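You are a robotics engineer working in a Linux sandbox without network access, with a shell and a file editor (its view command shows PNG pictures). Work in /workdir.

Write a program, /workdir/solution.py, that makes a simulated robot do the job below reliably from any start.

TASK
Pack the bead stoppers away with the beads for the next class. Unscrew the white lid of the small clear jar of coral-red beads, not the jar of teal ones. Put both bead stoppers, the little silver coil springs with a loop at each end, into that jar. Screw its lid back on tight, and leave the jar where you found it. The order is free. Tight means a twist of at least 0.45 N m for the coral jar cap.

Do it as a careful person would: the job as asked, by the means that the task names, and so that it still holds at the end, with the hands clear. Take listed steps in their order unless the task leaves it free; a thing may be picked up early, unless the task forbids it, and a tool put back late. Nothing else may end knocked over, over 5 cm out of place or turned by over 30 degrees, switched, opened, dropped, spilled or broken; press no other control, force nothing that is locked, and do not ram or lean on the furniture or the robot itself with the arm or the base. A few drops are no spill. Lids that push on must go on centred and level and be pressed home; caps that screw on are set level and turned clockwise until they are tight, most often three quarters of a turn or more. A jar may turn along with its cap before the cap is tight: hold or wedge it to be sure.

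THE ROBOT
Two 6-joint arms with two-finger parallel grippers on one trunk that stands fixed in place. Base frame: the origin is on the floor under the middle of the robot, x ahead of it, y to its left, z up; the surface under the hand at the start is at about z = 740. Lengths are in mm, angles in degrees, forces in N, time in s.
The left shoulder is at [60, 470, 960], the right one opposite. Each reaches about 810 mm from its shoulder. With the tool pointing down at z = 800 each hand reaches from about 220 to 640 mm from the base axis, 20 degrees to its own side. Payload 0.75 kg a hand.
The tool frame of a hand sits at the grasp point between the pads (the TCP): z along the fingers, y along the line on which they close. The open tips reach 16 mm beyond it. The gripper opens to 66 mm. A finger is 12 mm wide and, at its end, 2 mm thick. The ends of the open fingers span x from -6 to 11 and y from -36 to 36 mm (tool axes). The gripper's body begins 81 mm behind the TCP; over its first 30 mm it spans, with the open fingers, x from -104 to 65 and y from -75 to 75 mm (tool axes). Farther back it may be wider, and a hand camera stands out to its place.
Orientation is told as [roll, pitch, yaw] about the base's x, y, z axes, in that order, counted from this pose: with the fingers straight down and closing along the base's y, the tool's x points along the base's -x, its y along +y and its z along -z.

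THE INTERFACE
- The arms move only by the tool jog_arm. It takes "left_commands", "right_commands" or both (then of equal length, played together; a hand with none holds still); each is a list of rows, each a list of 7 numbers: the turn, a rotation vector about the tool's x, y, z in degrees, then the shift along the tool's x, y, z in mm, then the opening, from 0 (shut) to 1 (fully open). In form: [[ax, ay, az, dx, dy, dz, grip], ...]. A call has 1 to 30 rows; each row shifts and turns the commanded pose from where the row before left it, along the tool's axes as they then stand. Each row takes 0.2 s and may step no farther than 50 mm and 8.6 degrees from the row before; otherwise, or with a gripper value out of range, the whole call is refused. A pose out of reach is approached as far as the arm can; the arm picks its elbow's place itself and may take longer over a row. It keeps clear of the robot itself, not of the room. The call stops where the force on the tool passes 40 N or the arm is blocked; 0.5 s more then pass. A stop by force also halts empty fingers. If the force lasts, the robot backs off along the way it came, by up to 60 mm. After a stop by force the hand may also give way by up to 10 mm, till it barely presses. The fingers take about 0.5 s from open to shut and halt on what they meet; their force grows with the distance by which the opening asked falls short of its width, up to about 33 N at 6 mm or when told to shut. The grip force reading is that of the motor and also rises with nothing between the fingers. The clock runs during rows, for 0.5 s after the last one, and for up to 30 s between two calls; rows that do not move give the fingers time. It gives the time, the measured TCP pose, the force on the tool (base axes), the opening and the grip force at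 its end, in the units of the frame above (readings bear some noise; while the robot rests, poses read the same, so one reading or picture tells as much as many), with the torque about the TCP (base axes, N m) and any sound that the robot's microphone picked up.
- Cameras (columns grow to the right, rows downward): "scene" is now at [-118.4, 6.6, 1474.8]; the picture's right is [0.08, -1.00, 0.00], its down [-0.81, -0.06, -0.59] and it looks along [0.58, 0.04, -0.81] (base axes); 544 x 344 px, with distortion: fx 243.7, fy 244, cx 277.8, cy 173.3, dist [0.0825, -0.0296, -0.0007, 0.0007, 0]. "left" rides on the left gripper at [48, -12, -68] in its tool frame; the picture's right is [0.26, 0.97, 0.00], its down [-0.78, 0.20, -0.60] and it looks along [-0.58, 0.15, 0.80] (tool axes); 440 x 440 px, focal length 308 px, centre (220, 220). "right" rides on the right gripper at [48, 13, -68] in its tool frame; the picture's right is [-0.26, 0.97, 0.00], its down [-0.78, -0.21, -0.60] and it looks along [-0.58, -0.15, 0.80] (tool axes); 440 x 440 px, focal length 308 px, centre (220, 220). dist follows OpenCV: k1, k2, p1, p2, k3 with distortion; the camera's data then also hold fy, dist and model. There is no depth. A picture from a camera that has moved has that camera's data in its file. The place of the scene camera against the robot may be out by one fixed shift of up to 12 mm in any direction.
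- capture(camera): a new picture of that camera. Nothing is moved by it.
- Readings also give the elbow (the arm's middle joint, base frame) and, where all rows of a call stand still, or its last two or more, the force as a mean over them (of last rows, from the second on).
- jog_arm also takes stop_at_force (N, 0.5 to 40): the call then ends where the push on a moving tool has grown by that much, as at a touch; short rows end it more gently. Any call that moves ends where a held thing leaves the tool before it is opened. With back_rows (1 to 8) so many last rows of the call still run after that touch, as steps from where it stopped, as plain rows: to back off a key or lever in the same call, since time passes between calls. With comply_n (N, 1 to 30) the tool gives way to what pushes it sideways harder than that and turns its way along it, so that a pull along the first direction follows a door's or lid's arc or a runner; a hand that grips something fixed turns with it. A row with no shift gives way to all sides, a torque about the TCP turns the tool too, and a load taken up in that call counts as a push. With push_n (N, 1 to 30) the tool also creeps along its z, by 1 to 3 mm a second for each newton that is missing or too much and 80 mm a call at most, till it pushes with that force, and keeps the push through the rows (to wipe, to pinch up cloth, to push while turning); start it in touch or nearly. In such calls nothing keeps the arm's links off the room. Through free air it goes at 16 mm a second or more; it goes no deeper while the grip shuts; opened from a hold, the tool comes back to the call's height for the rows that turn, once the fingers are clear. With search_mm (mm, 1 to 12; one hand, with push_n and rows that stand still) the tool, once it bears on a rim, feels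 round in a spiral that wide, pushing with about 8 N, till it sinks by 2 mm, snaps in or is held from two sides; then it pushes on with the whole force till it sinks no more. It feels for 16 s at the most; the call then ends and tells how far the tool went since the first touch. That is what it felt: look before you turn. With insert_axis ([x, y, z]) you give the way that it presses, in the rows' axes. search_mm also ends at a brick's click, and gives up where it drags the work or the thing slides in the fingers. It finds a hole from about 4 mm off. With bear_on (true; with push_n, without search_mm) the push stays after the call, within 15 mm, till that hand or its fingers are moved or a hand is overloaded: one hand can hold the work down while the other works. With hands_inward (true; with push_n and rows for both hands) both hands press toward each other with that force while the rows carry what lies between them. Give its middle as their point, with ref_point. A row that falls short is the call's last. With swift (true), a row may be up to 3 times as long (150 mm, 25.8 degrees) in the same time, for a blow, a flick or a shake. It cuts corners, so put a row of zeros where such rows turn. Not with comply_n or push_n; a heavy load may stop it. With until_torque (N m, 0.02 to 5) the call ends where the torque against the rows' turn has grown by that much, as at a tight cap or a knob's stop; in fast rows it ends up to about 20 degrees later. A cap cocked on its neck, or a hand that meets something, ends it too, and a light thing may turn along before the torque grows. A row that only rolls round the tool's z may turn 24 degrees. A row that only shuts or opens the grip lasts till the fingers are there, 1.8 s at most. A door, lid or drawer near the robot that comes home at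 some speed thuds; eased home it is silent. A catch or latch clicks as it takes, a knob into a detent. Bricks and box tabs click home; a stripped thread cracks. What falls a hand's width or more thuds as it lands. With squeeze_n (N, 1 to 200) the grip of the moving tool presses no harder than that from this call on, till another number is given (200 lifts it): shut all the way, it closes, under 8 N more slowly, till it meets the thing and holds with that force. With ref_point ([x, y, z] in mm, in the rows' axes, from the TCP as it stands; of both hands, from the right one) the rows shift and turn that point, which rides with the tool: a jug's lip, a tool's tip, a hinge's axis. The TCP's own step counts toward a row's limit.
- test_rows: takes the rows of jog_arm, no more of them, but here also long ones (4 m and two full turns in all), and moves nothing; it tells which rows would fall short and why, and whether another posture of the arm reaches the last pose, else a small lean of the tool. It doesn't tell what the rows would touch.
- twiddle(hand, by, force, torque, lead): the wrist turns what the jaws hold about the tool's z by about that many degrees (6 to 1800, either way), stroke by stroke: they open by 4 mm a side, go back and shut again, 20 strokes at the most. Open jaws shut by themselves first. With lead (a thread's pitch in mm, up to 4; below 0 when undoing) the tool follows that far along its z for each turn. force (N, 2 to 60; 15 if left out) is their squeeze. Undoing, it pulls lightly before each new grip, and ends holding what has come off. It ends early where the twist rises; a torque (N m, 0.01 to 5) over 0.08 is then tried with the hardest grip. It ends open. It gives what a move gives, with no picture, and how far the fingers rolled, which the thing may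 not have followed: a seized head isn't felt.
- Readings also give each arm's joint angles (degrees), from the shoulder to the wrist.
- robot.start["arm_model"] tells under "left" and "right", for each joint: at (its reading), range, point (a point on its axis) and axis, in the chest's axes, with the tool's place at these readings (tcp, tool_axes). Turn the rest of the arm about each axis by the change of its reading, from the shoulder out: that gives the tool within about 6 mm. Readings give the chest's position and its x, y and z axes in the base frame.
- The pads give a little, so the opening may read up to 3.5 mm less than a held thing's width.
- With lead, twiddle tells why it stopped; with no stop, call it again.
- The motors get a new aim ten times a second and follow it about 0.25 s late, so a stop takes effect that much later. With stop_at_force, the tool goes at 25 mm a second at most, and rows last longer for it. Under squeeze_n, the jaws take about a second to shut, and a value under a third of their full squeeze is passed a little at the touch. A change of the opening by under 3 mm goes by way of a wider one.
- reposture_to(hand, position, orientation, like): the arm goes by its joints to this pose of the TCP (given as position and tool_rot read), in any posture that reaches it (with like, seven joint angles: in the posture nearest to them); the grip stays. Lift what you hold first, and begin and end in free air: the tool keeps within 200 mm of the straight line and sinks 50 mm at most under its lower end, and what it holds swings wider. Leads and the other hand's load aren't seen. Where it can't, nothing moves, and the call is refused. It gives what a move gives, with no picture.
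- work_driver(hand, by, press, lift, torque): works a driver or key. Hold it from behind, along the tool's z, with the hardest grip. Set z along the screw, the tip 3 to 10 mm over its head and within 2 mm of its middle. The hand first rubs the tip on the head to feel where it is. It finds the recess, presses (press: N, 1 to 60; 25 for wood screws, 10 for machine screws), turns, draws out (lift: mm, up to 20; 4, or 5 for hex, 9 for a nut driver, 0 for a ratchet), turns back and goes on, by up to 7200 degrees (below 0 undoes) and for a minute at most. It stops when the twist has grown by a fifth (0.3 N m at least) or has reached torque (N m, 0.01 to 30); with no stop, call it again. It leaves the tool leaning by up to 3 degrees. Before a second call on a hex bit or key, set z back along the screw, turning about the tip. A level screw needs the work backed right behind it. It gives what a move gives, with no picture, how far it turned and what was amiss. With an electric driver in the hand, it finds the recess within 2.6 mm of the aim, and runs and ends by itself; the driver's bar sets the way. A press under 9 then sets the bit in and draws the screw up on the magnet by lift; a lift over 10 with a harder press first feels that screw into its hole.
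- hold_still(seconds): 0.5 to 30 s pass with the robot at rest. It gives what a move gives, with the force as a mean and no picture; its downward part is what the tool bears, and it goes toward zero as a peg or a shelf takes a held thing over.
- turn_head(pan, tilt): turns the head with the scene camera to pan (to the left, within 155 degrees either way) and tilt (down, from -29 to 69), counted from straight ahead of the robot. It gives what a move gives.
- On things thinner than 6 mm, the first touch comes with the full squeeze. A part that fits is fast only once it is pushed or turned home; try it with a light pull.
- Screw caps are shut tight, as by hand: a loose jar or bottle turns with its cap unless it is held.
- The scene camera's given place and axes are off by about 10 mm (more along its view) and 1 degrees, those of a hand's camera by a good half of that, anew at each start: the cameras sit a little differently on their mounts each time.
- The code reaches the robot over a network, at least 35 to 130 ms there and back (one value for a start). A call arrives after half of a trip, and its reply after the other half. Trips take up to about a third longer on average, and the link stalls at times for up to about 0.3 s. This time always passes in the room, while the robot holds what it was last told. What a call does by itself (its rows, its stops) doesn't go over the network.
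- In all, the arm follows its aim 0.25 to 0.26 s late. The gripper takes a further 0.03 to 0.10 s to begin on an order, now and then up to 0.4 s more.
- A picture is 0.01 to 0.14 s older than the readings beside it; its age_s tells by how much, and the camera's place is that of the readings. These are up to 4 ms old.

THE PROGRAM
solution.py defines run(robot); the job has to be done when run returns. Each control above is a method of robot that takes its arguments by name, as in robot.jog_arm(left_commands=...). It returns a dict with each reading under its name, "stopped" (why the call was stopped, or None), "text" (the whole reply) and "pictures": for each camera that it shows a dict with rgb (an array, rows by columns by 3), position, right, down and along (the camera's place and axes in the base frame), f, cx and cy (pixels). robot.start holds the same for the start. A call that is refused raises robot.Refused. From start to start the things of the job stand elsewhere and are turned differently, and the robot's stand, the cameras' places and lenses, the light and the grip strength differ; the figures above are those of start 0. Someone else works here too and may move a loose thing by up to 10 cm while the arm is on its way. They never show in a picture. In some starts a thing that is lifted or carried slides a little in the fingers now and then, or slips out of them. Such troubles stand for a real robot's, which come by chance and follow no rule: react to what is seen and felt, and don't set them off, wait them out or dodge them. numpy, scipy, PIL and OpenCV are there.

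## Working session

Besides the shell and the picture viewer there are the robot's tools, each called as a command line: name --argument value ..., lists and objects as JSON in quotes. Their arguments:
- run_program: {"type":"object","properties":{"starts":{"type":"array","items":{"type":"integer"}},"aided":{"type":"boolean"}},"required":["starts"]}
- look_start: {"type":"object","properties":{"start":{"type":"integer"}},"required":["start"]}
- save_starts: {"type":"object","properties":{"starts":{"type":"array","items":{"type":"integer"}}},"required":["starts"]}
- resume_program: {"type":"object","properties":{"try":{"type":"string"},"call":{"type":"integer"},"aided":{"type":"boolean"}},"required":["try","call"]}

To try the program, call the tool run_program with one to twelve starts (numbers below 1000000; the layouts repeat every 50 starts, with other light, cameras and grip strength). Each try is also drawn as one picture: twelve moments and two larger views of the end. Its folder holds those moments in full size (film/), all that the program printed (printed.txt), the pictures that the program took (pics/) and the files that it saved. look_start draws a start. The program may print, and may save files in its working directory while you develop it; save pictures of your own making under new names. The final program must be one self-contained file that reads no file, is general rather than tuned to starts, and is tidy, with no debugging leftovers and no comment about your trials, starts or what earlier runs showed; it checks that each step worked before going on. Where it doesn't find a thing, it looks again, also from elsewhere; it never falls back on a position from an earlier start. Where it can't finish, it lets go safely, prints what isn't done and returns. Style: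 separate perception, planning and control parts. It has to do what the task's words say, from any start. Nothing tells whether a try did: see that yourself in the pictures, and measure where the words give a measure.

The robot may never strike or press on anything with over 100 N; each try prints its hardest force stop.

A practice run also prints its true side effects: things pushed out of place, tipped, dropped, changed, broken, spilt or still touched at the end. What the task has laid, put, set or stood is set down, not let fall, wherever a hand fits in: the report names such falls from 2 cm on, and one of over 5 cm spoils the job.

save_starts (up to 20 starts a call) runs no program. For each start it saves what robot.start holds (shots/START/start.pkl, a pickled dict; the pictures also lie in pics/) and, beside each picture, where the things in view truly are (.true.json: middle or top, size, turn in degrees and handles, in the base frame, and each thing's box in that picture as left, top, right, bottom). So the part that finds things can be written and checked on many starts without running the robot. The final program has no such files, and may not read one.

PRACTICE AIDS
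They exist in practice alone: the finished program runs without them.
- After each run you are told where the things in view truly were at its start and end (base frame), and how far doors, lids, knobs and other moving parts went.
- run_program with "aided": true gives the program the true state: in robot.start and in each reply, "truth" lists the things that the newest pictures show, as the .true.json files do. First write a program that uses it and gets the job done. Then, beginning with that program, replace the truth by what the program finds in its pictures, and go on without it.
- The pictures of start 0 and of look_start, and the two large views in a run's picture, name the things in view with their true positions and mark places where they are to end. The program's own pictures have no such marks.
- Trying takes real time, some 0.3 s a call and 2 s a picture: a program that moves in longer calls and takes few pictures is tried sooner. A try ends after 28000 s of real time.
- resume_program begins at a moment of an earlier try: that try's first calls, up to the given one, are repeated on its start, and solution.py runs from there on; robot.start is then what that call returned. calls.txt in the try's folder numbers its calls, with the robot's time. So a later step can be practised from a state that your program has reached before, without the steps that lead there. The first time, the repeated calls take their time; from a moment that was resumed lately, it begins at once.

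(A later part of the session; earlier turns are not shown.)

```bash
cd /workdir; cat src/10_head.py src/40_control.py
```

```text
"""Put the two bead stoppers into the jar of coral beads and screw its lid back on.

The left hand holds the jar from the side while the right hand turns the lid from above. The right hand keeps the lid
while the left one fetches the stoppers. A stopper that the left hand can't get at is passed over by the right one, with
the jar closed meanwhile. The parts: geometry, perception, planning, control, the job. Lengths are in mm, angles in
degrees, torques in N m.
"""
import contextlib
import functools
import itertools

import cv2
import numpy as np
from scipy.ndimage import map_coordinates
from scipy.optimize import least_squares
from scipy.spatial import cKDTree
from scipy.spatial.transform import Rotation

# The things of the job
TABLE_Z = 740.0
LID_RADIUS, LID_HEIGHT, LID_BEVEL = 28.5, 11.4, 0.6
JAR_RADIUS, JAR_HEIGHT, MOUTH_RADIUS = 28.0, 72.0, 22.5
RIM_OVER_LID = 2.5                      # heights on the jar count from the middle of the closed lid
BEADS_RADIUS, BEADS_UNDER_LID = 24.5, 53.0
BLOCK_SIZE = 60.0                       # the cube on which the jar stands
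LID_Z = TABLE_Z + BLOCK_SIZE + JAR_HEIGHT - RIM_OVER_LID
COIL_LENGTH, COIL_RADIUS = 13.5, 4.7
LOOP_ALONG, LOOP_ACROSS, LOOP_RADII = 12.15, 3.3, (5.45, 7.6)

# The gripper, in its tool frame
FULL_OPENING = 66.0
TIP_Z = 16.0
TIP_NEAR_X, TIP_FAR_X, TIP_THICKNESS = 7.5, -2.25, 2.25
NEAR_SLOPE, FAR_SLOPE, OUTER_SLOPE, INNER_SLOPE = 0.214, 0.342, 0.407, 0.091
PAD_X = (TIP_NEAR_X + TIP_FAR_X) / 2

UP = np.array([0.0, 0.0, 1.0])
FINGERS_DOWN = np.diag([-1.0, 1.0, -1.0])


class Failure(Exception):
    """A step of the job could not be done."""


# ---------------------------------------------------------------------------------------------------------------------
# Geometry
# ---------------------------------------------------------------------------------------------------------------------

def unit(v):
    return v / np.linalg.norm(v, axis=-1, keepdims=True)


def turn(rotation_vector):
    return Rotation.from_rotvec(rotation_vector, degrees=True).as_matrix()


def turn_vector(matrix):
    return Rotation.from_matrix(matrix).as_rotvec(degrees=True)


def attitude(roll, pitch, yaw):
    return Rotation.from_euler("xyz", [roll, pitch, yaw], degrees=True).as_matrix() @ FINGERS_DOWN


def attitude_angles(matrix):
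    return Rotation.from_matrix(matrix @ FINGERS_DOWN).as_euler("xyz", degrees=True)


def angle_between(a, b):
    return np.degrees(np.arctan2(np.linalg.norm(np.cross(a, b)), np.dot(a, b)))


def turn_onto(a, b):
    """The smallest rotation that takes direction a to direction b."""
    normal = np.cross(a, b)
    return turn(normal / (np.linalg.norm(normal) + 1e-12) * angle_between(a, b))


def bearing(v):
    return np.degrees(np.arctan2(v[1], v[0]))


def wrapped(angle, period=360.0):
    return (angle + period / 2) % period - period / 2


class Pose:
    """A place p and axes R (as columns)."""

    def __init__(self, p, R):
        self.p, self.R = np.array(p, float), np.array(R, float)

    def __matmul__(self, other):
        return Pose(self.outward(other.p), self.R @ other.R)

    def inverse(self):
        return Pose(-self.R.T @ self.p, self.R.T)

    def outward(self, points):
        return np.asarray(points, float) @ self.R.T + self.p

    def inward(self, points):
        return (np.asarray(points, float) - self.p) @ self.R

    def shifted(self, shift):
        return Pose(self.p + shift, self.R)

    def advanced(self, distance):
        return self.shifted(self.R[:, 2] * distance)

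    def rolled(self, angle):
        return Pose(self.p, self.R @ turn(UP * angle))

    @classmethod
    def placing(cls, local_point, target, R):
        """The pose with axes R that has its local_point at target."""
        return cls(target - R @ np.asarray(local_point, float), R)


class Kinematics:
    """Forward and inverse kinematics of one arm, from the robot's own description."""

    TURN_WEIGHT = 3.0                   # mm that count as much as one degree
    FOREARM_WEIGHT = np.array([0, 0, 0, 0.2, 0, 0])     # keeps the forearm from whirling when the wrist is straight

    def __init__(self, start, side):
        model = start["arm_model"][side]
        chest = Pose(start["chest position"], np.array(start["chest axes"]).T)
        self.moving = [i for i, (low, high) in enumerate(model["range"]) if high > low]
        self.zero = np.array(model["at"])[self.moving]
        self.limits = np.array(model["range"])[self.moving]
        self.points = chest.outward(np.array(model["point"])[self.moving])
        self.axes = unit(np.array(model["axis"])[self.moving] @ chest.R.T)
        self.tool = chest @ Pose(model["tcp"], turn(turn_vector(np.array(model["tool_axes"]).T)))
        self.shoulder, elbow, wrist = self.points[[1, 2, 4]]
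        self.arm_length = np.linalg.norm(elbow - self.shoulder) + np.linalg.norm(wrist - elbow)
        self.hand_length = np.linalg.norm(self.tool.p - wrist)

    def forward(self, joints):
        return self._pose_and_jacobian(joints)[0]

    def _pose_and_jacobian(self, joints):
        link, points, axes = Pose(np.zeros(3), np.eye(3)), [], []
        for point, axis, R in zip(self.points, self.axes, turn(self.axes * (joints - self.zero)[:, None])):
            points.append(link.outward(point))
            axes.append(link.R @ axis)
            link = link @ Pose(point - R @ point, R)
        pose, axes = link @ self.tool, np.array(axes)
        return pose, np.vstack([np.radians(np.cross(axes, pose.p - np.array(points))).T, self.TURN_WEIGHT * axes.T])

    def inverse(self, target, seed):
        """The joint angles for target that are nearest to seed."""
        joints = np.array(seed, float)
        unrolled = joints - np.clip(joints, -20, 20)
        for _ in range(80):
            pose, jacobian = self._pose_and_jacobian(joints)
            error = np.r_[target.p - pose.p, self.TURN_WEIGHT * turn_vector(target.R @ pose.R.T)]
            step = np.linalg.solve(jacobian.T @ jacobian + np.diag(self.FOREARM_WEIGHT ** 2 + 0.05),
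                                   jacobian.T @ error - self.FOREARM_WEIGHT ** 2 * (joints - unrolled))
            joints += step * min(1.0, 12 / (np.abs(step).max() + 1e-9))
            if np.abs(step).max() < 0.003:
                break
        return joints

    def posture(self, target):
        """The joint angles for target with the elbow up and the forearm unrolled."""
        waist = self.zero[0] + self.axes[0][2] * wrapped(
            bearing(target.p - self.shoulder) - bearing(self.points[4] - self.shoulder))
        seeds = ([waist, 35, 90, 0, wrist, roll] for wrist, roll in itertools.product((60, -50), (0, 110, -110)))
        found = [self.inverse(target, seed) for seed in seeds]
        found = [np.r_[q[:3], wrapped(q[3:])] for q in found]
        costs = [abs(q[3]) + 20 * np.linalg.norm(self.forward(q).p - target.p) + 500 * (q[2] < 12) for q in found]
        return found[int(np.argmin(costs))]

    def sweep(self, start, goal):
        """Joint angles from start to goal, such that the tool's height and distance from the waist change evenly."""
        def spot(pose):
            return np.array([np.linalg.norm((pose.p - self.shoulder)[:2]), pose.p[2]])

        here, there = self.forward(start), self.forward(goal)
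        count = int(max(np.abs(goal - start).max() / 6, np.linalg.norm(there.p - here.p) / 28,
                        np.linalg.norm(turn_vector(there.R @ here.R.T)) / 6)) + 1
        path = []
        for share in np.arange(1, count) / count:
            joints = start + share * (goal - start)
            pose = self.forward(joints)
            out, up = spot(here) + share * (spot(there) - spot(here)) - spot(pose)
            path.append(self.inverse(pose.shifted(unit((pose.p - self.shoulder) * [1, 1, 0]) * out + UP * up), joints))
        return path + [goal]


# ---------------------------------------------------------------------------------------------------------------------
# Control
# ---------------------------------------------------------------------------------------------------------------------

class Rig:
    """The robot with its latest readings."""

    def __init__(self, robot):
        self.robot, self.reading = robot, dict(robot.start)

    def call(self, control, **arguments):
        reply = getattr(self.robot, control)(**arguments)
        self.reading.update({key: value for key, value in reply.items() if key != "pictures"})
        return reply

    def picture(self, camera):
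        return self.call("capture", camera=camera)["pictures"][camera]

    def scene_view(self):
        picture = self.picture("scene")
        return View(picture, stated_camera(picture))


class Arm:
    """One arm with its gripper and camera.

    Friction holds each joint still until its aim is far enough ahead of it. The arm adds that lead to every move and
    takes it back afterwards, so that the joints don't creep; it learns their sag as it goes. The hand's true attitude
    differs from the one that is read; lean is the turn between the two, as last measured by the camera.
    """

    ROW_SHIFT, ROW_TURN, ROWS = 45.0, 8.0, 30
    END_MARGINS = np.outer([1.0, 0.4, 1.0, 1.0, 1.0, 6.0], [1, -1])
    GREATEST_SAG = np.array([1.5, 5.0, 4.0, 2.0, 3.0, 2.0])

    def __init__(self, rig, side):
        self.rig, self.side = rig, side
        self.kinematics = Kinematics(rig.robot.start, side)
        self.lean, self.grip = np.eye(3), 1.0
        self.aim, self.sag = self.read_pose, np.zeros(6)
        self.sag_when_sure = self.sag           # kept while the commanded pose is only a guess; else None
        self.stated_mount = self.read_pose.inverse() @ stated_camera(rig.robot.start["pictures"][side])
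        self.mount, self.rest_joints = None, self.joints

    def read(self, name):
        return self.rig.reading[f"{self.side}_{name}"]

    @property
    def read_pose(self):
        return Pose(self.read("position"), attitude(*self.read("tool_rot")))

    @property
    def pose(self):
        pose = self.read_pose
        return Pose(pose.p, self.lean @ pose.R)

    @property
    def joints(self):
        return self.kinematics.inverse(self.read_pose, np.array(self.read("joint angles"))[self.kinematics.moving])

    @property
    def opening(self):
        return self.read("opening")

    @property
    def holding(self):
        return self.grip == 0 and self.opening > 4.5

    @property
    def twist(self):
        """The torque against a clockwise turn, as seen from above."""
        return self.read("ft_torque")[2]

    def as_read(self, pose):
        return Pose(pose.p, self.lean.T @ pose.R)

    def look(self):
        return View(self.rig.picture(self.side), self.pose @ self.mount, self.pose, self.opening)

    def look_at(self, point, distance):
        """A view of point from about that distance; None if the arm can't get there."""
        pose = plan_view(self.kinematics, self.mount, point, distance)
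        if pose is None:
            return None
        self.swing(pose)
        return self.look()

    def level_by(self, lid):
        """Correct the hand's attitude by a lid that is known to be level; gives the lid in the corrected frame."""
        in_hand = lid.seen_from(self.pose)
        self.lean = turn_onto(lid.axis, UP) @ self.lean
        return in_hand.carried_by(self.pose)

    def _dead_band(self):
        reach = np.linalg.norm((self.pose.p - self.kinematics.shoulder)[:2])
        return np.array([0.12, 0.5 + 0.001 * reach, 0.38, 0.12, 0.18, 0.08])

    def _rows(self, aims):
        """Rows through these aims, none of them longer than a row may be."""
        rows = []
        for aim in aims:
            start, spin = self.aim, turn_vector(aim.R @ self.aim.R.T)
            count = int(max(np.linalg.norm(aim.p - start.p) / self.ROW_SHIFT, np.linalg.norm(spin) / self.ROW_TURN)) + 1
            for share in np.arange(1, count + 1) / count:
                following = Pose(start.p + share * (aim.p - start.p), turn(share * spin) @ start.R)
                step = self.aim.inverse() @ following
                rows.append([*turn_vector(step.R), *step.p, self.grip])
                self.aim = following
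        return rows

    def play(self, rows, **options):
        """Run rows; gives the reason if they ended early."""
        for first in range(0, len(rows), self.ROWS):
            batch = np.array(rows[first:first + self.ROWS], float).tolist()
            reply = self.rig.call("jog_arm", **{f"{self.side}_commands": batch}, **options)
            stopped = reply["stopped"] or next((key for key in reply if "out of reach" in key), None)
            if stopped:
                self._guess_aim(self.read_pose)
                return stopped
        return None

    def _guess_aim(self, pose):
        self.aim = pose
        if self.sag_when_sure is None:
            self.sag_when_sure = self.sag

    def renew_aim(self):
        """After a touch or a stop the commanded pose is only roughly known. In free air, set it anew."""
        if self.sag_when_sure is not None:
            with contextlib.suppress(self.rig.robot.Refused):
                self.reposture(self.joints)

    def _aim_at(self, joints):
        return self.kinematics.forward(np.clip(joints, *(self.kinematics.limits + self.END_MARGINS).T))

    def _follow(self, path, pressing=False, **options):
        """Go through a list of joint angles, allowing for friction. Unless the move is to end pressing on something,
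        relax afterwards and learn from where the joints come to rest."""
        band, aims, previous, way = self._dead_band(), [], self.joints, np.zeros(6)
        for joints in path:
            way = np.clip(way + (joints - previous) / 0.08, -1, 1)
            aims.append(self._aim_at(joints + self.sag + band * way))
            previous = joints
        aims += [aims[-1]] * 2
        if pressing:
            return self.play(self._rows(aims), **options)
        stopped = self.play(self._rows(aims + [self._aim_at(previous + self.sag)]), **options)
        if not stopped:
            short = np.where(np.abs(way) > 0.99, previous - self.joints, 0.0)
            self.sag = np.clip(self.sag + 0.8 * short, -self.GREATEST_SAG, self.GREATEST_SAG)
        return stopped

    def move(self, target, step=25.0, **options):
        """Move along a straight line, by step mm a row."""
        start, target = self.read_pose, self.as_read(target)
        spin = turn_vector(target.R @ start.R.T)
        count = int(max(np.linalg.norm(target.p - start.p) / step, np.linalg.norm(spin) / 6.5)) + 1
        path = [self.joints]
        for share in np.arange(1, count + 1) / count:
            waypoint = Pose(start.p + share * (target.p - start.p), turn(share * spin) @ start.R)
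            path.append(self.kinematics.inverse(waypoint, path[-1]))
        return self._follow(path[1:], **options)

    def reposture(self, joints):
        """Have the robot go to these joint angles by itself. Unlike rows, this always gets past a straight wrist, and
        it leaves the commanded pose exactly known."""
        sag = self.sag if self.sag_when_sure is None else self.sag_when_sure
        pose, like = self._aim_at(joints + sag), np.array(self.read("joint angles"))
        like[self.kinematics.moving] = joints
        reply = self.rig.call("reposture_to", hand=self.side, position=pose.p.tolist(),
                              orientation=attitude_angles(pose.R).tolist(), like=like.tolist())
        self.aim, self.sag, self.sag_when_sure = pose, sag, None
        if reply["stopped"]:
            self._guess_aim(self.read_pose)

    def swing_joints(self, goal):
        """Move all joints together to goal. In a nearly straight arm friction alone can read as a push, so after a stop
        the arm goes on for as long as each try brings it nearer."""
        nearest = np.inf
        for _ in range(8):
            self.renew_aim()
            stopped = self._follow(self.kinematics.sweep(self.joints, goal))
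            if not stopped:
                return
            if "out of reach" in stopped and abs(self.joints[4]) < 8:
                self.reposture(goal)
                return
            before, nearest = nearest, np.linalg.norm(goal - self.joints)
            if nearest > before - 2.5:
                break
        raise Failure(f"the {self.side} arm is blocked")

    def swing(self, target):
        """Move by the joints into the arm's plain posture for target."""
        self.swing_joints(self.kinematics.posture(self.as_read(target)))

    def stand_aside(self, place):
        """Swing about the shoulder to this arm's own side of that place, out of the other hand's way."""
        shoulder, waist_axis = self.kinematics.shoulder, self.kinematics.axes[0]
        outward, offset = np.sign(shoulder[1]), (place - shoulder)[:2]
        swing = bearing(offset) + outward * np.degrees(250 / np.linalg.norm(offset)) - bearing(self.pose.p - shoulder)
        if outward * swing > 1:
            self.swing_joints(self.joints + [swing * waist_axis[2], 0, 0, 0, 0, 0])

    def rise(self):
        """Go straight up to travel height, slowly at first."""
        if self.pose.p[2] < TABLE_Z + 50:
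            self.move(self.pose.shifted(UP * 25), step=8)
        if self.pose.p[2] < TRAVEL_Z - 15:
            self.move(at_travel_height(self.pose))

    def settle(self, target, within=1.2, step=25.0, tries=6):
        """Move straight to target and correct what is left; tells whether it came near."""
        stops = 0
        for _ in range(tries):
            miss = self.pose.inverse() @ target
            if stops > 1 or np.linalg.norm(miss.p) < within and np.linalg.norm(turn_vector(miss.R)) < 0.7 * within:
                break
            stops += bool(self.move(target, step))
        return np.linalg.norm(self.pose.p - target.p) < 2.5 * within

    def roll(self, angle, lead=0.0, pace=7.5, **options):
        """Turn the wrist about the tool's z, going along it by lead mm for each whole turn."""
        count = int(abs(angle) / pace) + 1
        step = Pose(UP * lead * angle / 360 / count, turn(UP * angle / count))
        for _ in range(count):
            self.aim = self.aim @ step
        return self.play([[0, 0, angle / count, *step.p, self.grip]] * count, **options)

    def touch_down(self, rows=5):
        """Creep straight down until the hand bears lightly on something."""
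        start = self.pose
        if not self.play([[0, 0, 0, 0, 0, 0, self.grip]] * rows, push_n=2.0, insert_axis=(-UP @ start.R).tolist()):
            self._guess_aim(self.aim.shifted(UP * (self.pose.p[2] - start.p[2] - 1.5)))

    def feel_round(self, width, push):
        """Press along the tool's z and feel round in a spiral until what is held sinks in."""
        self.play([[0, 0, 0, 0, 0, 0, self.grip]] * 3, push_n=push, search_mm=width)
        self._guess_aim(self.read_pose)

    def set_grip(self, opening):
        self.grip = float(np.clip(opening / FULL_OPENING, 0, 1))
        rows = [[0, 0, 0, 0, 0, 0, self.grip]] * 2
        if self.play(rows):
            self.play(rows)

    def calibrate_camera(self):
        """Find where the camera truly sits on the hand, trying other backgrounds if need be."""
        picture = self.rig.robot.start["pictures"][self.side]
        for roll in (25, -50, 75, -100, None):
            self.mount = calibrate_mount(picture, self.stated_mount, FULL_OPENING)
            if self.mount is not None:
                return
            if roll is not None:
                self.set_grip(FULL_OPENING)
                self.roll(roll)
                picture = self.rig.picture(self.side)
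        raise Failure(f"the {self.side} camera doesn't show its fingers")
```

```bash
cd /workdir; cat src/25_stoppers.py src/30_planning.py
```

```text
# --- The stoppers ----------------------------------------------------------------------------------------------------

class Stopper:
    """The middle of a stopper's coil, the bearing of its axis and how well the picture fits a stopper."""

    def __init__(self, centre, heading, score):
        self.centre, self.heading, self.score = np.array(centre, float), heading, score


def stopper_filters(heading, pitch, size, upward=None):
    """Filters at pitch mm a pixel: for each half of the coil, for each loop and for the bare table around them.

    For a stopper that stands on edge, upward is the shift in the picture that one mm of height makes.
    """
    half = int(25 * size / pitch)
    axes = turn(UP * heading)[:2, :2]
    spots = np.stack(np.mgrid[-half:half + 1, -half:half + 1][::-1], -1) * pitch / size @ axes
    along, across = spots[..., 0], spots[..., 1]
    loop_way = np.array([0.0, 1.0]) if upward is None else upward @ axes

    def mean_over(weight):
        return (weight / weight.sum()).astype(np.float32)

    def soft(distance):
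        return np.clip(0.5 - distance / pitch, 0, 1)

    off_coil = np.maximum(np.abs(along) - COIL_LENGTH / 2, np.abs(across) - COIL_RADIUS)
    beside_coil = mean_over(soft(np.abs(off_coil - 2.6) - 1.6))
    around = (off_coil > 4) & (np.hypot(along / 25, (across - 2) / 18) < 1)
    coils, loops = [], []
    for end in (-1, 1):
        c, s, _ = ring(1.0, 72).T
        wire = np.c_[end * LOOP_ALONG + LOOP_RADII[0] * c, LOOP_ACROSS + LOOP_RADII[1] * s] @ [[1.0, 0.0], loop_way]
        off_wire = np.minimum(cKDTree(wire).query(spots, distance_upper_bound=5)[0], 5)
        beyond = (off_coil > 1.5) & (end * along > 0)
        coils.append(mean_over(soft(off_coil + 0.4) * soft(-end * along)) - beside_coil)
        loops.append(mean_over(np.exp(-(off_wire / 0.9) ** 2) * beyond) -
                     mean_over(soft(np.abs(off_wire - 2.8) - 0.9) * beyond))
        around &= off_wire > 3
    return coils, loops, mean_over(around)


class TopView:
    """A square of a level plane as seen from above: how dark and how metallic each spot is against the wood."""

    def __init__(self, view, centre, half_width, pitch):
        steps = np.arange(-half_width, half_width + pitch / 2, pitch)
        self.points = centre + np.stack([*np.meshgrid(steps, steps), np.zeros((len(steps),) * 2)], -1)
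        self.pitch, self.upward = pitch, (centre - view.camera.p)[:2] / (view.camera.p[2] - centre[2])
        pixels = view.project(self.points).astype(np.float32)
        clear = cv2.remap(view.clear_mask(2).astype(np.uint8), pixels, None, cv2.INTER_NEAREST) > 0
        clear &= view.camera.inward(self.points)[..., 2] > 30
        rgb = cv2.remap(view.rgb, pixels, None, cv2.INTER_LINEAR, borderMode=cv2.BORDER_REPLICATE)
        rgb[~clear] = np.median(rgb[clear], 0) if clear.any() else 0
        wood = cv2.medianBlur(rgb.astype(np.uint8), 2 * int(14 / pitch) + 1).astype(np.float32) + 5
        ratio = (rgb + 5) / wood
        self.dark = np.clip(1 - ratio[..., 0], -0.1, 0.7) * clear
        self.metal = np.clip(ratio[..., 2] - ratio[..., 0], -0.05, 0.4) * clear
        self.clutter = np.where(clear, np.clip(np.abs(self.dark) + np.abs(self.metal) - 0.08, 0, 0.4), 0.2)
        self.on_wood = clear & (wood[..., 0] > 1.08 * wood[..., 2])

    def score(self, heading, size=1.0, on_edge=False, alone=False):
        """How well each spot fits a stopper at that heading; with alone, one that has bare table all around it."""
        coils, loops, around = stopper_filters(heading, self.pitch, size, self.upward if on_edge else None)
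        coil = np.minimum(*[cv2.filter2D(self.dark + 0.7 * self.metal, -1, half) for half in coils])
        loop = np.minimum(*[cv2.filter2D(self.metal, -1, wire) for wire in loops])
        score = np.sqrt(np.clip(coil, 0, None) * np.clip(loop + 0.01, 0, None))
        return (score - 1.5 * cv2.filter2D(self.clutter, -1, around) if alone else score) * self.on_wood


def find_stoppers(view, centre, half_width, least_score, alone=True):
    """The stoppers that lie in a square about centre, at its height; the clearest first."""
    top = TopView(view, centre, half_width + 25, 1.0 if half_width > 70 else 0.6)
    headings = np.arange(0, 360, 15)
    scores = np.array([top.score(heading, alone=alone) for heading in headings])
    best, found = scores.max(0) * (np.abs(top.points - centre).max(2) <= half_width), []
    while best.max() > least_score:
        spot = np.unravel_index(best.argmax(), best.shape)
        found.append(Stopper(top.points[spot], headings[scores[(slice(None), *spot)].argmax()], best[spot]))
        best[np.linalg.norm(top.points - top.points[spot], axis=2) < 11] = 0
    return found


def track_stopper(view, guess, spread):
    """The stopper near the guess in a close picture, with its distance taken from its size; None if it isn't there."""
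    found = find_stoppers(view, guess.centre, spread, 0.08, alone=False)
    if not found:
        return None
    turned = np.abs(wrapped(np.array([stopper.heading for stopper in found]) - guess.heading, 180))
    rough = found[int(np.argmax([stopper.score for stopper in found] * (2 - np.minimum(turned, 30) / 30)))]
    top = TopView(view, rough.centre, 34, 0.4)
    near = np.linalg.norm(top.points - rough.centre, axis=2) < 5

    def fit(heading, size, on_edge):
        score = top.score(heading, size, on_edge) * near
        return score.max(), heading, size, on_edge, np.unravel_index(score.argmax(), score.shape)

    best = max(fit(rough.heading, 1.0, False), *(fit(heading, 1.0, True) for heading in range(0, 180, 15)))
    for sizes, turns in ((np.arange(0.88, 1.13, 0.04), (-9, 0, 9)), (np.arange(0.97, 1.035, 0.01), (-3, 0, 3))):
        _, heading, size, on_edge, _ = best
        best = max(fit(heading + a, size * b, on_edge) for a in turns for b in sizes)
    score, heading, size, _, spot = best
    z = np.clip(view.camera.p[2] + (guess.centre[2] - view.camera.p[2]) / size, TABLE_Z + COIL_RADIUS, TABLE_Z + 25)
    return Stopper(view.at_height(view.project(top.points[spot]), z), heading, score) if score > 0.11 else None


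def find_bare_spot(view, centre, half_width):
    """The point of a square about centre that has the most bare table around it and is near the centre."""
    top = TopView(view, centre, half_width + 40, 2.0)
    clutter = cv2.blur(np.where(top.on_wood, top.clutter, 0.4).astype(np.float32), (41, 41))
    cost = clutter + 1e-4 * np.linalg.norm(top.points - centre, axis=2)
    cost[np.abs(top.points - centre).max(2) > half_width] = np.inf
    return top.points[np.unravel_index(cost.argmin(), cost.shape)]


# ---------------------------------------------------------------------------------------------------------------------
# Planning
# ---------------------------------------------------------------------------------------------------------------------

JAR_IN_HAND = np.array([PAD_X, 0.0, 10.0])      # where the held point of each thing lies in the tool frame
LID_IN_HAND = Lid([0.0, 0.0, 9.3], -UP)
COIL_IN_HAND = np.array([PAD_X, 0.0, TIP_Z - COIL_RADIUS])
IN_SIGHT = ((8, 0, 60), (19, 0, 60), (-8, 0, 72))       # places ahead of the fingers and within the picture
HOLD_UNDER_LID, HOLD_PITCH = 40.0, 9.0
PICK_OPENING, WIDE_OPENING = 25.0, 48.0         # for a stopper in line with the fingers, and for one that isn't
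HOVER = 14.0
DRAW_LENGTH = 90.0
TRAVEL_Z = LID_Z + 45.0                         # at this height a hand passes over the jar
LONGEST_SHIFT = 26.0                            # the jar stands safely this far toward a corner of its block
ROLL_RANGE = 163.0


def reaches(kinematics, pose, stretch=0.945, least_wrist=-180.0):
    """Whether the arm can move finely there: clear of its stops, within that share of its length and with its wrist
    bent down by at least that much."""
    if np.linalg.norm(pose.advanced(-kinematics.hand_length).p - kinematics.shoulder) > stretch * kinematics.arm_length:
        return False
    joints = kinematics.posture(pose)
    within = np.all((joints > kinematics.limits[:, 0] + 4) & (joints < kinematics.limits[:, 1] - 4))
    return within and joints[4] > least_wrist and np.linalg.norm(kinematics.forward(joints).p - pose.p) < 1


def hand_points(opening):
    """Points all over the fingers, the gripper's body and its camera, in the tool frame."""
    def box(*spans):
        return list(itertools.product(*(np.linspace(low, high, int((high - low) / 15) + 2) for low, high in spans)))

    fingers = [finger_section(opening, side, back) for side in (-1, 1) for back in range(0, 100, 5)]
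    return np.vstack([*fingers, box((-104, 65), (-75, 75), (-180, -81)), box((25, 75), (-40, 40), (-81, -55))])


def clearance(pose, hand, jar):
    """How far those points of the hand stay from the jar and its block on their way straight down to pose, and the
    ones behind the fingers from the table."""
    points = pose.outward(hand) - jar
    distance, height = np.linalg.norm(points[:, :2], axis=1), points[:, 2]
    from_jar = np.hypot(np.clip(distance - JAR_RADIUS, 0, None), np.clip(height - LID_HEIGHT, 0, None))
    from_block = np.abs(points[:, :2]).max(1) - BLOCK_SIZE / 2
    from_table = height[hand[:, 2] < -50] + jar[2] - TABLE_Z
    return min(np.where(height < 10 - JAR_HEIGHT, from_block, from_jar).min(), from_table.min())


def facing(kinematics, point, pitch):
    """Tool axes with the fingers pointing from the shoulder toward point, that many degrees below level."""
    return attitude(0, pitch - 90, bearing(point - kinematics.shoulder))


def at_travel_height(pose):
    return pose.shifted(UP * max(TRAVEL_Z - pose.p[2], 0.0))


def plan_view(kinematics, mount, point, distance):
    """A pose from which the camera sees point, clear of the fingers and as steeply as it can: from that distance, or
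    from farther off if the hand would be too low."""
    sight = mount.R @ SIGHT
    for pitch in range(110, 35, -5):
        pose = Pose.placing(mount.p + distance * sight, point, facing(kinematics, point, pitch))
        ray = pose.R @ sight
        pose = pose.shifted(ray * max(TRAVEL_Z - 10 - pose.p[2], 0.0) / ray[2])
        if reaches(kinematics, pose):
            return pose
    return None


def plan_survey(xs, ys, z, first):
    """A grid of points to look at, each the nearest to the one before."""
    points, route = [np.array([x, y, z]) for x in xs for y in ys], [first]
    while points:
        route.append(points.pop(int(np.argmin(np.linalg.norm(np.array(points) - route[-1], axis=1)))))
    return route[1:]


def plan_jar_grip(kinematics, lid_centre):
    """The hand around the jar's wall, from the side."""
    return Pose.placing(JAR_IN_HAND, lid_centre - UP * HOLD_UNDER_LID, facing(kinematics, lid_centre, HOLD_PITCH))


def plan_jar_shift(kinematics, lid_centre, lean):
    """The least shift of the jar that lets this arm hold it, as a vector."""
    for distance in np.arange(0, LONGEST_SHIFT + 1, 2.0):
        shift = distance * unit(np.sign(kinematics.shoulder - lid_centre) * [1, 1, 0])
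        grip = plan_jar_grip(kinematics, lid_centre + shift)
        if reaches(kinematics, Pose(grip.p, lean.T @ grip.R), stretch=0.97):
            break
    return shift


def plan_lid_grip(hand, lid, in_hand=LID_IN_HAND):
    """The pose, rolled as the hand is now, that brings in_hand (in the tool frame) onto lid."""
    return Pose.placing(in_hand.centre, lid.centre, turn_onto(hand.R @ in_hand.axis, lid.axis) @ hand.R)


def can_take_lid(kinematics, centre, jar):
    """Whether the upright hand gets down to a lid that lies beside the jar."""
    pose = Pose.placing(LID_IN_HAND.centre, centre, facing(kinematics, centre, 90))
    return clearance(pose, hand_points(FULL_OPENING), jar) > 10 and reaches(kinematics, pose, stretch=0.97)


def pick_pose(stopper, axes):
    """The hand with these axes and with its fingers on both sides of the coil."""
    return Pose.placing(COIL_IN_HAND, stopper.centre, axes)


def stand_off(pose, distance):
    """That far short of pose: a little above it, then back along the fingers, so that it stays in view."""
    return pose.shifted(UP * HOVER).advanced(HOVER - distance)


def plan_pick(kinematics, stopper, jar, opening=PICK_OPENING):
    """Tool axes for the pick that are as upright as the reach and the jar allow; None if there are none. The hand may
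    lean far along the coil but little across it, as both fingertips must get down to the table."""
    usual, hand = facing(kinematics, stopper.centre, 90)[:, 0], hand_points(opening)
    choices = []
    for along, across, roll in itertools.product(range(-40, 41, 5), range(-15, 16, 5), (0, 180)):
        axes = attitude(across, 0, stopper.heading) @ turn([0, along, 0]) @ turn(UP * roll)
        choices.append((abs(along) + 2.5 * abs(across) - 12 * usual @ axes[:, 0], axes))
    choices.sort(key=lambda choice: choice[0])
    for stretch, least_clearance, least_wrist in ((0.945, 20, 22), (0.97, 5, 18)):
        for _, axes in choices:
            pose = pick_pose(stopper, axes)
            if clearance(pose, hand, jar) > least_clearance and reaches(kinematics, pose, stretch, least_wrist):
                return axes
    return None


def plan_draw(kinematics, centre, jar):
    """Tool axes with which to take hold of a stopper whichever way it lies, and a shift along the table that brings it
    nearer to the shoulder or clear of the jar; None if there are none."""
    hand, outward = hand_points(WIDE_OPENING), bearing(centre - kinematics.shoulder)
    for aside in (0, 30, -30, 60, -60, 90):
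        axes = plan_pick(kinematics, Stopper(centre, outward + aside, 1.0), jar, WIDE_OPENING)
        for veer in (0, 30, -30, 60, -60) if axes is not None else ():
            shift = turn(UP * (outward + veer)) @ [-DRAW_LENGTH, 0.0, 0.0]
            way = [Pose.placing(COIL_IN_HAND, centre + share * shift, axes) for share in (0.25, 0.5, 0.75, 1.0)]
            clear_of_table_edge = centre[0] + shift[0] > min(centre[0], jar[0] - 90)
            if clear_of_table_edge and all(clearance(pose, hand, jar) > 8 for pose in way):
                return axes, shift
    return None


def stopper_points(stopper):
    """Points on the outside of the stopper's coil (the first 24) and loops."""
    c, s, zero = ring(1.0, 12).T
    parts = [np.c_[zero + end * COIL_LENGTH / 2, COIL_RADIUS * c, COIL_RADIUS * s] for end in (-1, 1)]
    parts += [np.c_[end * LOOP_ALONG + LOOP_RADII[0] * c, LOOP_ACROSS + LOOP_RADII[1] * s, zero] for end in (-1, 1)]
    return Pose(stopper.centre, turn(UP * stopper.heading)).outward(np.vstack(parts))


def plan_release_pitch(kinematics, mouth):
    """A slant at which the arm reaches over the jar's mouth and a stopper goes in end first."""
    for pitch in range(46, 19, -3):
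        if reaches(kinematics, Pose.placing(COIL_IN_HAND, mouth, facing(kinematics, mouth, pitch))):
            break
    return pitch


def plan_release(mouth, axes, load, opening):
    """The pose with the load (points in the tool frame) centred in the jar, as deep as the opened fingers can go."""
    spread = load @ axes.T
    over_rim = Pose(mouth - (spread.min(0) + spread.max(0)) / 2, axes)
    fingers = np.vstack([finger_section(opening, side, back) for side in (-1, 1) for back in range(62)])
    fingers = over_rim.outward(fingers) - mouth
    over_wall = np.linalg.norm(fingers[:, :2], axis=1) > MOUTH_RADIUS - 2.0
    return over_rim.shifted(UP * (3.0 - fingers[over_wall, 2].min()))
```

```bash
cd /workdir; cat src/20_perception.py
```

```text
# ---------------------------------------------------------------------------------------------------------------------
# Perception
# ---------------------------------------------------------------------------------------------------------------------

UNSEEN = 0.25                           # what a hidden piece of an outline counts, against one that is confirmed
SIGHT = unit(np.array([0.0, -0.25, 1.0]))       # a hand camera's line of sight that passes well clear of the fingers


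def stated_camera(picture):
    return Pose(picture["position"], turn(turn_vector(np.array([picture[k] for k in ("right", "down", "along")]).T)))


class View:
    """A picture with its camera's pose and, for a hand camera, the tool's pose and opening."""

    def __init__(self, picture, camera, tool=None, opening=None):
        self.rgb = np.asarray(picture["rgb"], np.float32)
        self.camera, self.tool, self.opening = camera, tool, opening
        self.focal = np.array([picture["f"], picture.get("fy", picture["f"])])
        self.centre = np.array([picture["cx"], picture["cy"]]) - 0.5
        self.distortion = picture.get("dist")
        self.size = np.array(self.rgb.shape[1::-1])

    def project(self, points):
        local = self.camera.inward(points)
        return self.centre + self.focal * local[..., :2] / np.maximum(local[..., 2:], 1.0)

    def ray(self, pixel):
        plane = (np.asarray(pixel, float) - self.centre) / self.focal
        if self.distortion is not None:
            plane = cv2.undistortPoints(plane.reshape(1, 1, 2), np.eye(3), np.asarray(self.distortion)).ravel()
        return self.camera.R @ np.r_[plane, 1.0]

    def at_height(self, pixel, z):
        ray = self.ray(pixel)
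        return self.camera.p + ray * (z - self.camera.p[2]) / min(ray[2], -1e-6)

    def sighted(self, z):
        """The point at height z that the camera is aimed at."""
        return self.at_height(self.project(self.camera.outward(100 * SIGHT)), z)

    def depth(self, point):
        return self.camera.inward(point)[2]

    def covered_by(self, points):
        """True at the pixels that the convex body of these points covers."""
        hull = cv2.convexHull(np.clip(self.project(points), -9000, 9000).round().astype(np.int32))
        return cv2.fillConvexPoly(np.zeros(self.rgb.shape[:2], np.uint8), hull, 1) > 0

    def clear_mask(self, margin=4):
        """True at the pixels that are off the picture's border and not covered by the own fingers."""
        hidden = np.ones(self.rgb.shape[:2], np.uint8)
        hidden[1:-1, 1:-1] = 0
        if self.tool is not None:
            for side in (-1, 1):
                hidden |= self.covered_by(self.tool.outward(finger_corners(self.opening, side)))
        return cv2.dilate(hidden, np.ones((2 * margin + 1,) * 2, np.uint8)) == 0

    def vivid(self):
        """The picture with its colours stressed, for outlines that show in hue alone."""
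        return self.rgb + 2 * blurred(self.rgb - self.rgb.mean(2, keepdims=True), 0.8)


def sample(image, pixels):
    """The image's values at (column, row) places, interpolated."""
    if image.ndim == 3:
        return np.stack([sample(image[..., c], pixels) for c in range(image.shape[2])], -1)
    return map_coordinates(image, [pixels[..., 1], pixels[..., 0]], order=1, mode="constant")


def blurred(image, sigma):
    return cv2.GaussianBlur(image.astype(np.float32), (0, 0), sigma)


def locate_edges(image, pixels, normals, reach):
    """The strongest edge within reach along each normal, and its step across two pixels."""
    offsets = np.arange(-reach - 1, reach + 1.01, 0.25)
    profile = sample(image, pixels[:, None] + offsets[None, :, None] * normals[:, None])
    step = profile[:, 8:] - profile[:, :-8]
    step = np.linalg.norm(step, axis=2) if image.ndim == 3 else step
    offsets = offsets[4:-4]
    peak = (step * (1 - 0.3 * (offsets / reach) ** 2)).argmax(1)
    strength = step[np.arange(len(peak)), peak]
    weight = np.clip(step - 0.7 * strength[:, None], 0, None) * (np.abs(offsets - offsets[peak, None]) < 2)
    return pixels + normals * ((weight @ offsets) / (weight.sum(1) + 1e-9))[:, None], strength


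# --- The hand cameras' mounts ----------------------------------------------------------------------------------------

def finger_section(opening, side, back):
    """Corners of a finger's cross-section, that far back from its tip: near outer, near inner, far inner, far outer."""
    near, far = TIP_NEAR_X + NEAR_SLOPE * back, TIP_FAR_X - FAR_SLOPE * back
    inner, outer = opening / 2 + INNER_SLOPE * back, opening / 2 + TIP_THICKNESS + OUTER_SLOPE * back
    z = TIP_Z - back
    return np.array([[near, side * outer, z], [near, side * inner, z], [far, side * inner, z], [far, side * outer, z]])


def finger_corners(opening, side):
    return np.vstack([finger_section(opening, side, back) for back in (0, 62)])


def finger_outline(opening, count):
    """Points along the three outline edges of each fingertip, and the side of the finger of each edge."""
    along = np.linspace(0.12, 0.88, count)[:, None]
    edges, sides = [], []
    for side in (-1, 1):
        tip, middle, base = (finger_section(opening, side, back) for back in (0, 22, 35))
        for a, b in ((middle[0], tip[0]), (tip[1], tip[2]), (tip[2], base[2])):
            edges.append(a + along * (b - a))
            sides.append(side)
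    return np.array(edges), np.array(sides)


def calibrate_mount(picture, stated_mount, opening):
    """The camera's pose in the tool frame, fitted to the outline of the open fingers; None if they don't show."""
    view = View(picture, stated_mount)
    grey = view.rgb.mean(2)
    edges, sides = finger_outline(opening, 10)

    def mount(x):
        return Pose(stated_mount.p + x[:3], turn(x[3:]) @ stated_mount.R)

    def outline(x):
        view.camera = mount(x)
        pixels = view.project(edges)
        normals = unit(pixels[:, -1] - pixels[:, 0])[:, ::-1] * [-1, 1] * sides[:, None]
        return pixels.reshape(-1, 2), np.repeat(normals, edges.shape[1], 0)

    normals = outline(np.zeros(6))[1][::3]
    darkness = blurred(grey < 0.5 * np.percentile(grey, 75), 2.5)
    shifts = np.array(list(itertools.product(np.arange(-21, 22, 1.5), repeat=3)))
    pixels = view.project(edges.reshape(-1, 3)[::3] - shifts[:, None])
    contrast = sample(darkness, pixels - 4 * normals) - sample(darkness, pixels + 4 * normals)
    x = np.r_[shifts[contrast.mean(1).argmax()], 0, 0, 0]
    for reach in (9, 5, 3, 3):
        pixels, normals = outline(x)
        found, strength = locate_edges(grey, pixels, normals, reach)
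        seen = (strength > 20) & np.all((pixels > 4) & (pixels < view.size - 5), 1)

        def misses(x):
            pixels, normals = outline(x)
            return ((pixels - found) * normals).sum(1)

        x = least_squares(lambda x: np.r_[misses(x)[seen] / 0.3, x[:3] / 6, x[3:] / 0.4], x, loss="soft_l1").x
    return mount(x) if np.mean(seen & (np.abs(misses(x)) < 0.8)) > 0.75 else None


# --- The jar and its lid ---------------------------------------------------------------------------------------------

def coral_mask(view):
    rgb = blurred(view.rgb, 0.8)
    red, green, blue = np.log(rgb + 8).transpose(2, 0, 1)
    return (red - green - 0.9 * np.abs(green - blue) > 0.13) & (rgb[..., 0] > 40) & view.clear_mask(1)


def coral_patches(view, z):
    """The coral patches that have about the size of a jar's beads, as place at height z and pixels; likeliest first."""
    mask = cv2.morphologyEx(coral_mask(view).astype(np.uint8), cv2.MORPH_CLOSE, np.ones((5, 5), np.uint8))
    count, labels, stats, centres = cv2.connectedComponentsWithStats(mask)
    patches = []
    for label in range(1, count):
        area, point = stats[label, cv2.CC_STAT_AREA], view.at_height(centres[label], z)
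        share = area * (view.depth(point) / view.focal[0]) ** 2 / (np.pi * JAR_RADIUS ** 2)
        if area >= 8 and 0.08 < share < 2.0 and view.ray(centres[label])[2] < -0.2:
            patches.append((abs(np.log(share / 0.7)), point, np.argwhere(labels == label)[:, ::-1]))
    return [patch[1:] for patch in sorted(patches, key=lambda patch: patch[0])]


def nearest_beads(view, guess):
    """The middle of the largest coral patch, as far from the camera as the guess; the guess if there is none."""
    count, _, stats, centres = cv2.connectedComponentsWithStats((blurred(coral_mask(view), 4) > 0.5).astype(np.uint8))
    if count < 2:
        return guess
    return view.camera.p + view.ray(centres[1 + stats[1:, cv2.CC_STAT_AREA].argmax()]) * view.depth(guess)


def ring(radius, count=48):
    angles = np.linspace(0, 2 * np.pi, count, endpoint=False)
    return radius * np.c_[np.cos(angles), np.sin(angles), np.zeros(count)]


def cylinder(centre, radius, heights):
    return np.vstack([centre + ring(radius) + UP * height for height in heights])


def fit_beads(view, guess, pixels, free_axes, most_scatter):
    """The middle of the beads, from the sides and the foot of their pixels; None if these don't fit a jar of them."""
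    down = bearing(view.project(guess - UP * 10) - view.project(guess))
    angles = np.radians(down + np.arange(-100, 101, 10))
    directions = np.array([np.cos(angles), np.sin(angles)])
    extents, scale = (pixels @ directions).max(0), view.depth(guess) / view.focal[0]

    def misses(shift):
        outline = view.project(cylinder(guess + shift @ free_axes, BEADS_RADIUS, (-9, 7)))
        return ((outline @ directions).max(0) - extents) * scale

    fit = least_squares(misses, np.zeros(len(free_axes)), loss="soft_l1", f_scale=0.8)
    return guess + fit.x @ free_axes if np.median(np.abs(fit.fun)) < most_scatter else None


def locate_beads(view, guess, spread):
    """The middle of the beads as seen from above, at the guess's height; None if they don't show."""
    near = [patch for patch in coral_patches(view, guess[2]) if np.linalg.norm(patch[0] - guess) < spread]
    if not near:
        return None
    return fit_beads(view, *max(near, key=lambda patch: len(patch[1])), np.eye(3)[:2], 3.0)


def locate_beads_beside(view, guess):
    """The middle of the beads as seen from close beside the jar, within 10 mm of the guess; else None."""
    mask = coral_mask(view) & view.covered_by(cylinder(guess, BEADS_RADIUS + 4, (-17, 12)))
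    pixels = np.argwhere(cv2.morphologyEx(mask.astype(np.uint8), cv2.MORPH_OPEN, np.ones((9, 9), np.uint8)))[:, ::-1]
    beads = fit_beads(view, guess, pixels, np.eye(3), 0.8) if len(pixels) else None
    return beads if beads is not None and np.linalg.norm(beads - guess) < 10 else None


def metal_area(view, beads):
    """How many square mm within the open jar are grey, unlike the beads and the wood behind them."""
    def covered(radius):
        return view.covered_by(cylinder(beads, radius, (8, 40)))

    greyness = (view.rgb[..., 2] + 8) / (view.rgb[..., 0] + 8)
    clear = view.clear_mask()
    wood = np.median(greyness[covered(JAR_RADIUS + 30) & ~covered(JAR_RADIUS + 8) & clear])
    grey = covered(BEADS_RADIUS - 1) & clear & (greyness > wood + 0.5 * (1 - wood))
    return grey.sum() * (view.depth(beads + UP * 20) / view.focal[0]) ** 2


class Lid:
    """The lid's middle and its axis (out of its top), with the share of its outline that the picture confirmed."""

    def __init__(self, centre, axis=UP, support=0.0):
        self.centre, self.axis, self.support = np.array(centre, float), unit(np.array(axis, float)), support

    def rims(self):
        circle = ring(1.0, 120) @ turn_onto(UP, self.axis).T
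        top = LID_HEIGHT / 2
        profile = ((LID_RADIUS, -top), (LID_RADIUS, top - LID_BEVEL), (LID_RADIUS - LID_BEVEL, top))
        return np.vstack([self.centre + radius * circle + height * self.axis for radius, height in profile])

    def outline(self, view, count=90):
        """Evenly spread pixels along the lid's silhouette, and their outward normals."""
        hull = cv2.convexHull(view.project(self.rims()).astype(np.float32))[:, 0].astype(float)
        hull = np.vstack([hull, hull[:1]])
        length = np.r_[0, np.cumsum(np.linalg.norm(np.diff(hull, axis=0), axis=1))]
        spots = (np.arange(count) + 0.5) * length[-1] / count
        pixels = np.c_[np.interp(spots, length, hull[:, 0]), np.interp(spots, length, hull[:, 1])]
        normals = unit(np.diff(hull, axis=0)[np.searchsorted(length, spots) - 1])[:, ::-1] * [1, -1]
        return pixels, normals * np.sign(((pixels - pixels.mean(0)) * normals).sum(1, keepdims=True))

    def seen_from(self, pose):
        return Lid(pose.inward(self.centre), pose.R.T @ self.axis, self.support)

    def carried_by(self, pose):
        return Lid(pose.outward(self.centre), pose.R @ self.axis, self.support)


def edge_maps(view, count):
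    """For each of count directions, how clearly an edge crosses it at each pixel; a low mark at hidden pixels."""
    smooth = blurred(view.rgb, 1.5)
    across, down = (cv2.Sobel(smooth, cv2.CV_32F, dx, 1 - dx) / 8 for dx in (1, 0))
    clear = view.clear_mask() & (smooth.min(2) > 40)
    directions = ring(1.0, 2 * count)[:count].astype(np.float32)
    slopes = [np.linalg.norm(c * across + s * down, axis=2) for c, s, _ in directions]
    return [np.where(clear, np.clip((slopes[k] - slopes[k - count // 2]) / 7, -0.2, 1), UNSEEN) for k in range(count)]


def search_lid(view, guess, spread, tilt_spread):
    """Poses near the guess at which the lid's silhouette meets many edges: the best first, and no two alike."""
    depth, middle = view.depth(guess.centre), view.project(guess.centre)
    radius = int(min(spread * view.focal[0] / depth, 150)) + 2
    pad, width = 2 * radius + 2, 2 * radius + 1
    maps = [np.pad(edges, pad, constant_values=UNSEEN) for edges in edge_maps(view, 12)]
    tilts = [np.zeros(3), *ring(0.7 * tilt_spread, 4) @ turn_onto(UP, guess.axis).T]
    step = max(0.01, 1.5 * depth / (LID_RADIUS * view.focal[0]))
    scales = np.exp(np.arange(-spread / depth, spread / depth + step / 2, step))
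    found = []
    for tilt, scale in itertools.product(tilts, scales):
        lid = Lid(view.camera.p + (guess.centre - view.camera.p) * scale, turn(tilt) @ guess.axis)
        pixels, normals = lid.outline(view, 60)
        bins = np.round(np.arctan2(normals[:, 1], normals[:, 0]) / np.pi * 12).astype(int) % 12
        corners = np.clip(pixels.round(), -radius - 1, view.size + radius).astype(int) + pad - radius
        votes = sum(maps[k][row:row + width, column:column + width] for (column, row), k in zip(corners, bins))
        shift = np.array(np.unravel_index(votes.argmax(), votes.shape)[::-1]) - radius
        found.append(Lid(view.camera.p + view.ray(middle + shift) * depth * scale, lid.axis, votes.max() / len(pixels)))
    distinct, alike = [], np.array([3, 3, 0.05 * depth])
    for lid in sorted(found, key=lambda lid: -lid.support):
        if all(np.linalg.norm(view.camera.R.T @ (lid.centre - other.centre) / alike) > 1 for other in distinct):
            distinct.append(lid)
    return distinct


def refine_lid(view, guess, tilt_spread):
    """The lid's pose fitted to the edges near the guess's silhouette."""
    clear = view.clear_mask().astype(np.float32)
    sideways = turn_onto(UP, guess.axis)[:, :2]

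    def lid(x):
        return Lid(guess.centre + x[:3], turn(sideways @ x[3:]) @ guess.axis)

    x = np.zeros(5)
    for reach in (6, 4, 3, 2):
        pixels, normals = lid(x).outline(view)
        found, strength = locate_edges(view.vivid, pixels, normals, reach)
        visible = sample(clear, pixels) > 0.9
        seen = visible & (strength > 10)
        if seen.sum() < 20:
            return Lid(guess.centre, guess.axis)

        def misses(x):
            return (view.project(lid(x).rims()) @ normals.T).max(0) - (found * normals).sum(1)

        x = least_squares(lambda x: np.r_[misses(x)[seen] / (0.12 * reach), x[:3] / 30, x[3:] / tilt_spread], x,
                          loss="cauchy").x
    fitted, confirmed = lid(x), seen & (np.abs(misses(x)) < 0.9)
    white_on_white = visible & ~confirmed & (sample(view.rgb, pixels + normals).min(1) > 225)
    fitted.support = confirmed.sum() / max(visible.sum() - 0.7 * white_on_white.sum(), 45)
    return fitted


def is_white(view, lid):
    """Whether what lies within the lid's silhouette is pale and nearly colourless."""
    pixels, _ = lid.outline(view, 30)
    inner = np.vstack([pixels.mean(0) + share * (pixels - pixels.mean(0)) for share in (0.5, 0.85)])
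    colours = sample(view.rgb, inner[sample(view.clear_mask().astype(np.float32), inner) > 0.9])
    return len(colours) > 10 and np.percentile(colours.min(1) / (colours.max(1) + 1), 80) > 0.68


def find_lid(view, guess, spread, tilt_spread=5.0, least_support=0.78):
    """The white lid near the guess, or None. spread is one length, or three: away from the camera, sideways and up."""
    def near(lid):
        off = (lid.centre - guess.centre) @ turn(UP * bearing(guess.centre - view.camera.p))
        tilt = angle_between(lid.axis, guess.axis)
        return np.all(np.abs(off) < 1.5 * np.array(spread) + 3) and tilt < 2 * tilt_spread + 3

    if view.depth(guess.centre) < 40:
        return None
    best = Lid(guess.centre, guess.axis)
    for start in list(filter(near, search_lid(view, guess, np.max(spread), tilt_spread)))[:8]:
        if np.max(spread) > 15:
            start = next(filter(near, search_lid(view, start, 7, tilt_spread / 2)), start)
        lid = refine_lid(view, refine_lid(view, start, tilt_spread), tilt_spread)
        from_below = (view.camera.p - lid.centre) @ lid.axis < 0
        if near(lid) and lid.support > best.support and (from_below or is_white(view, lid)):
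            best = lid
        if best.support > 0.88:
            break
    return best if best.support > least_support else None
```

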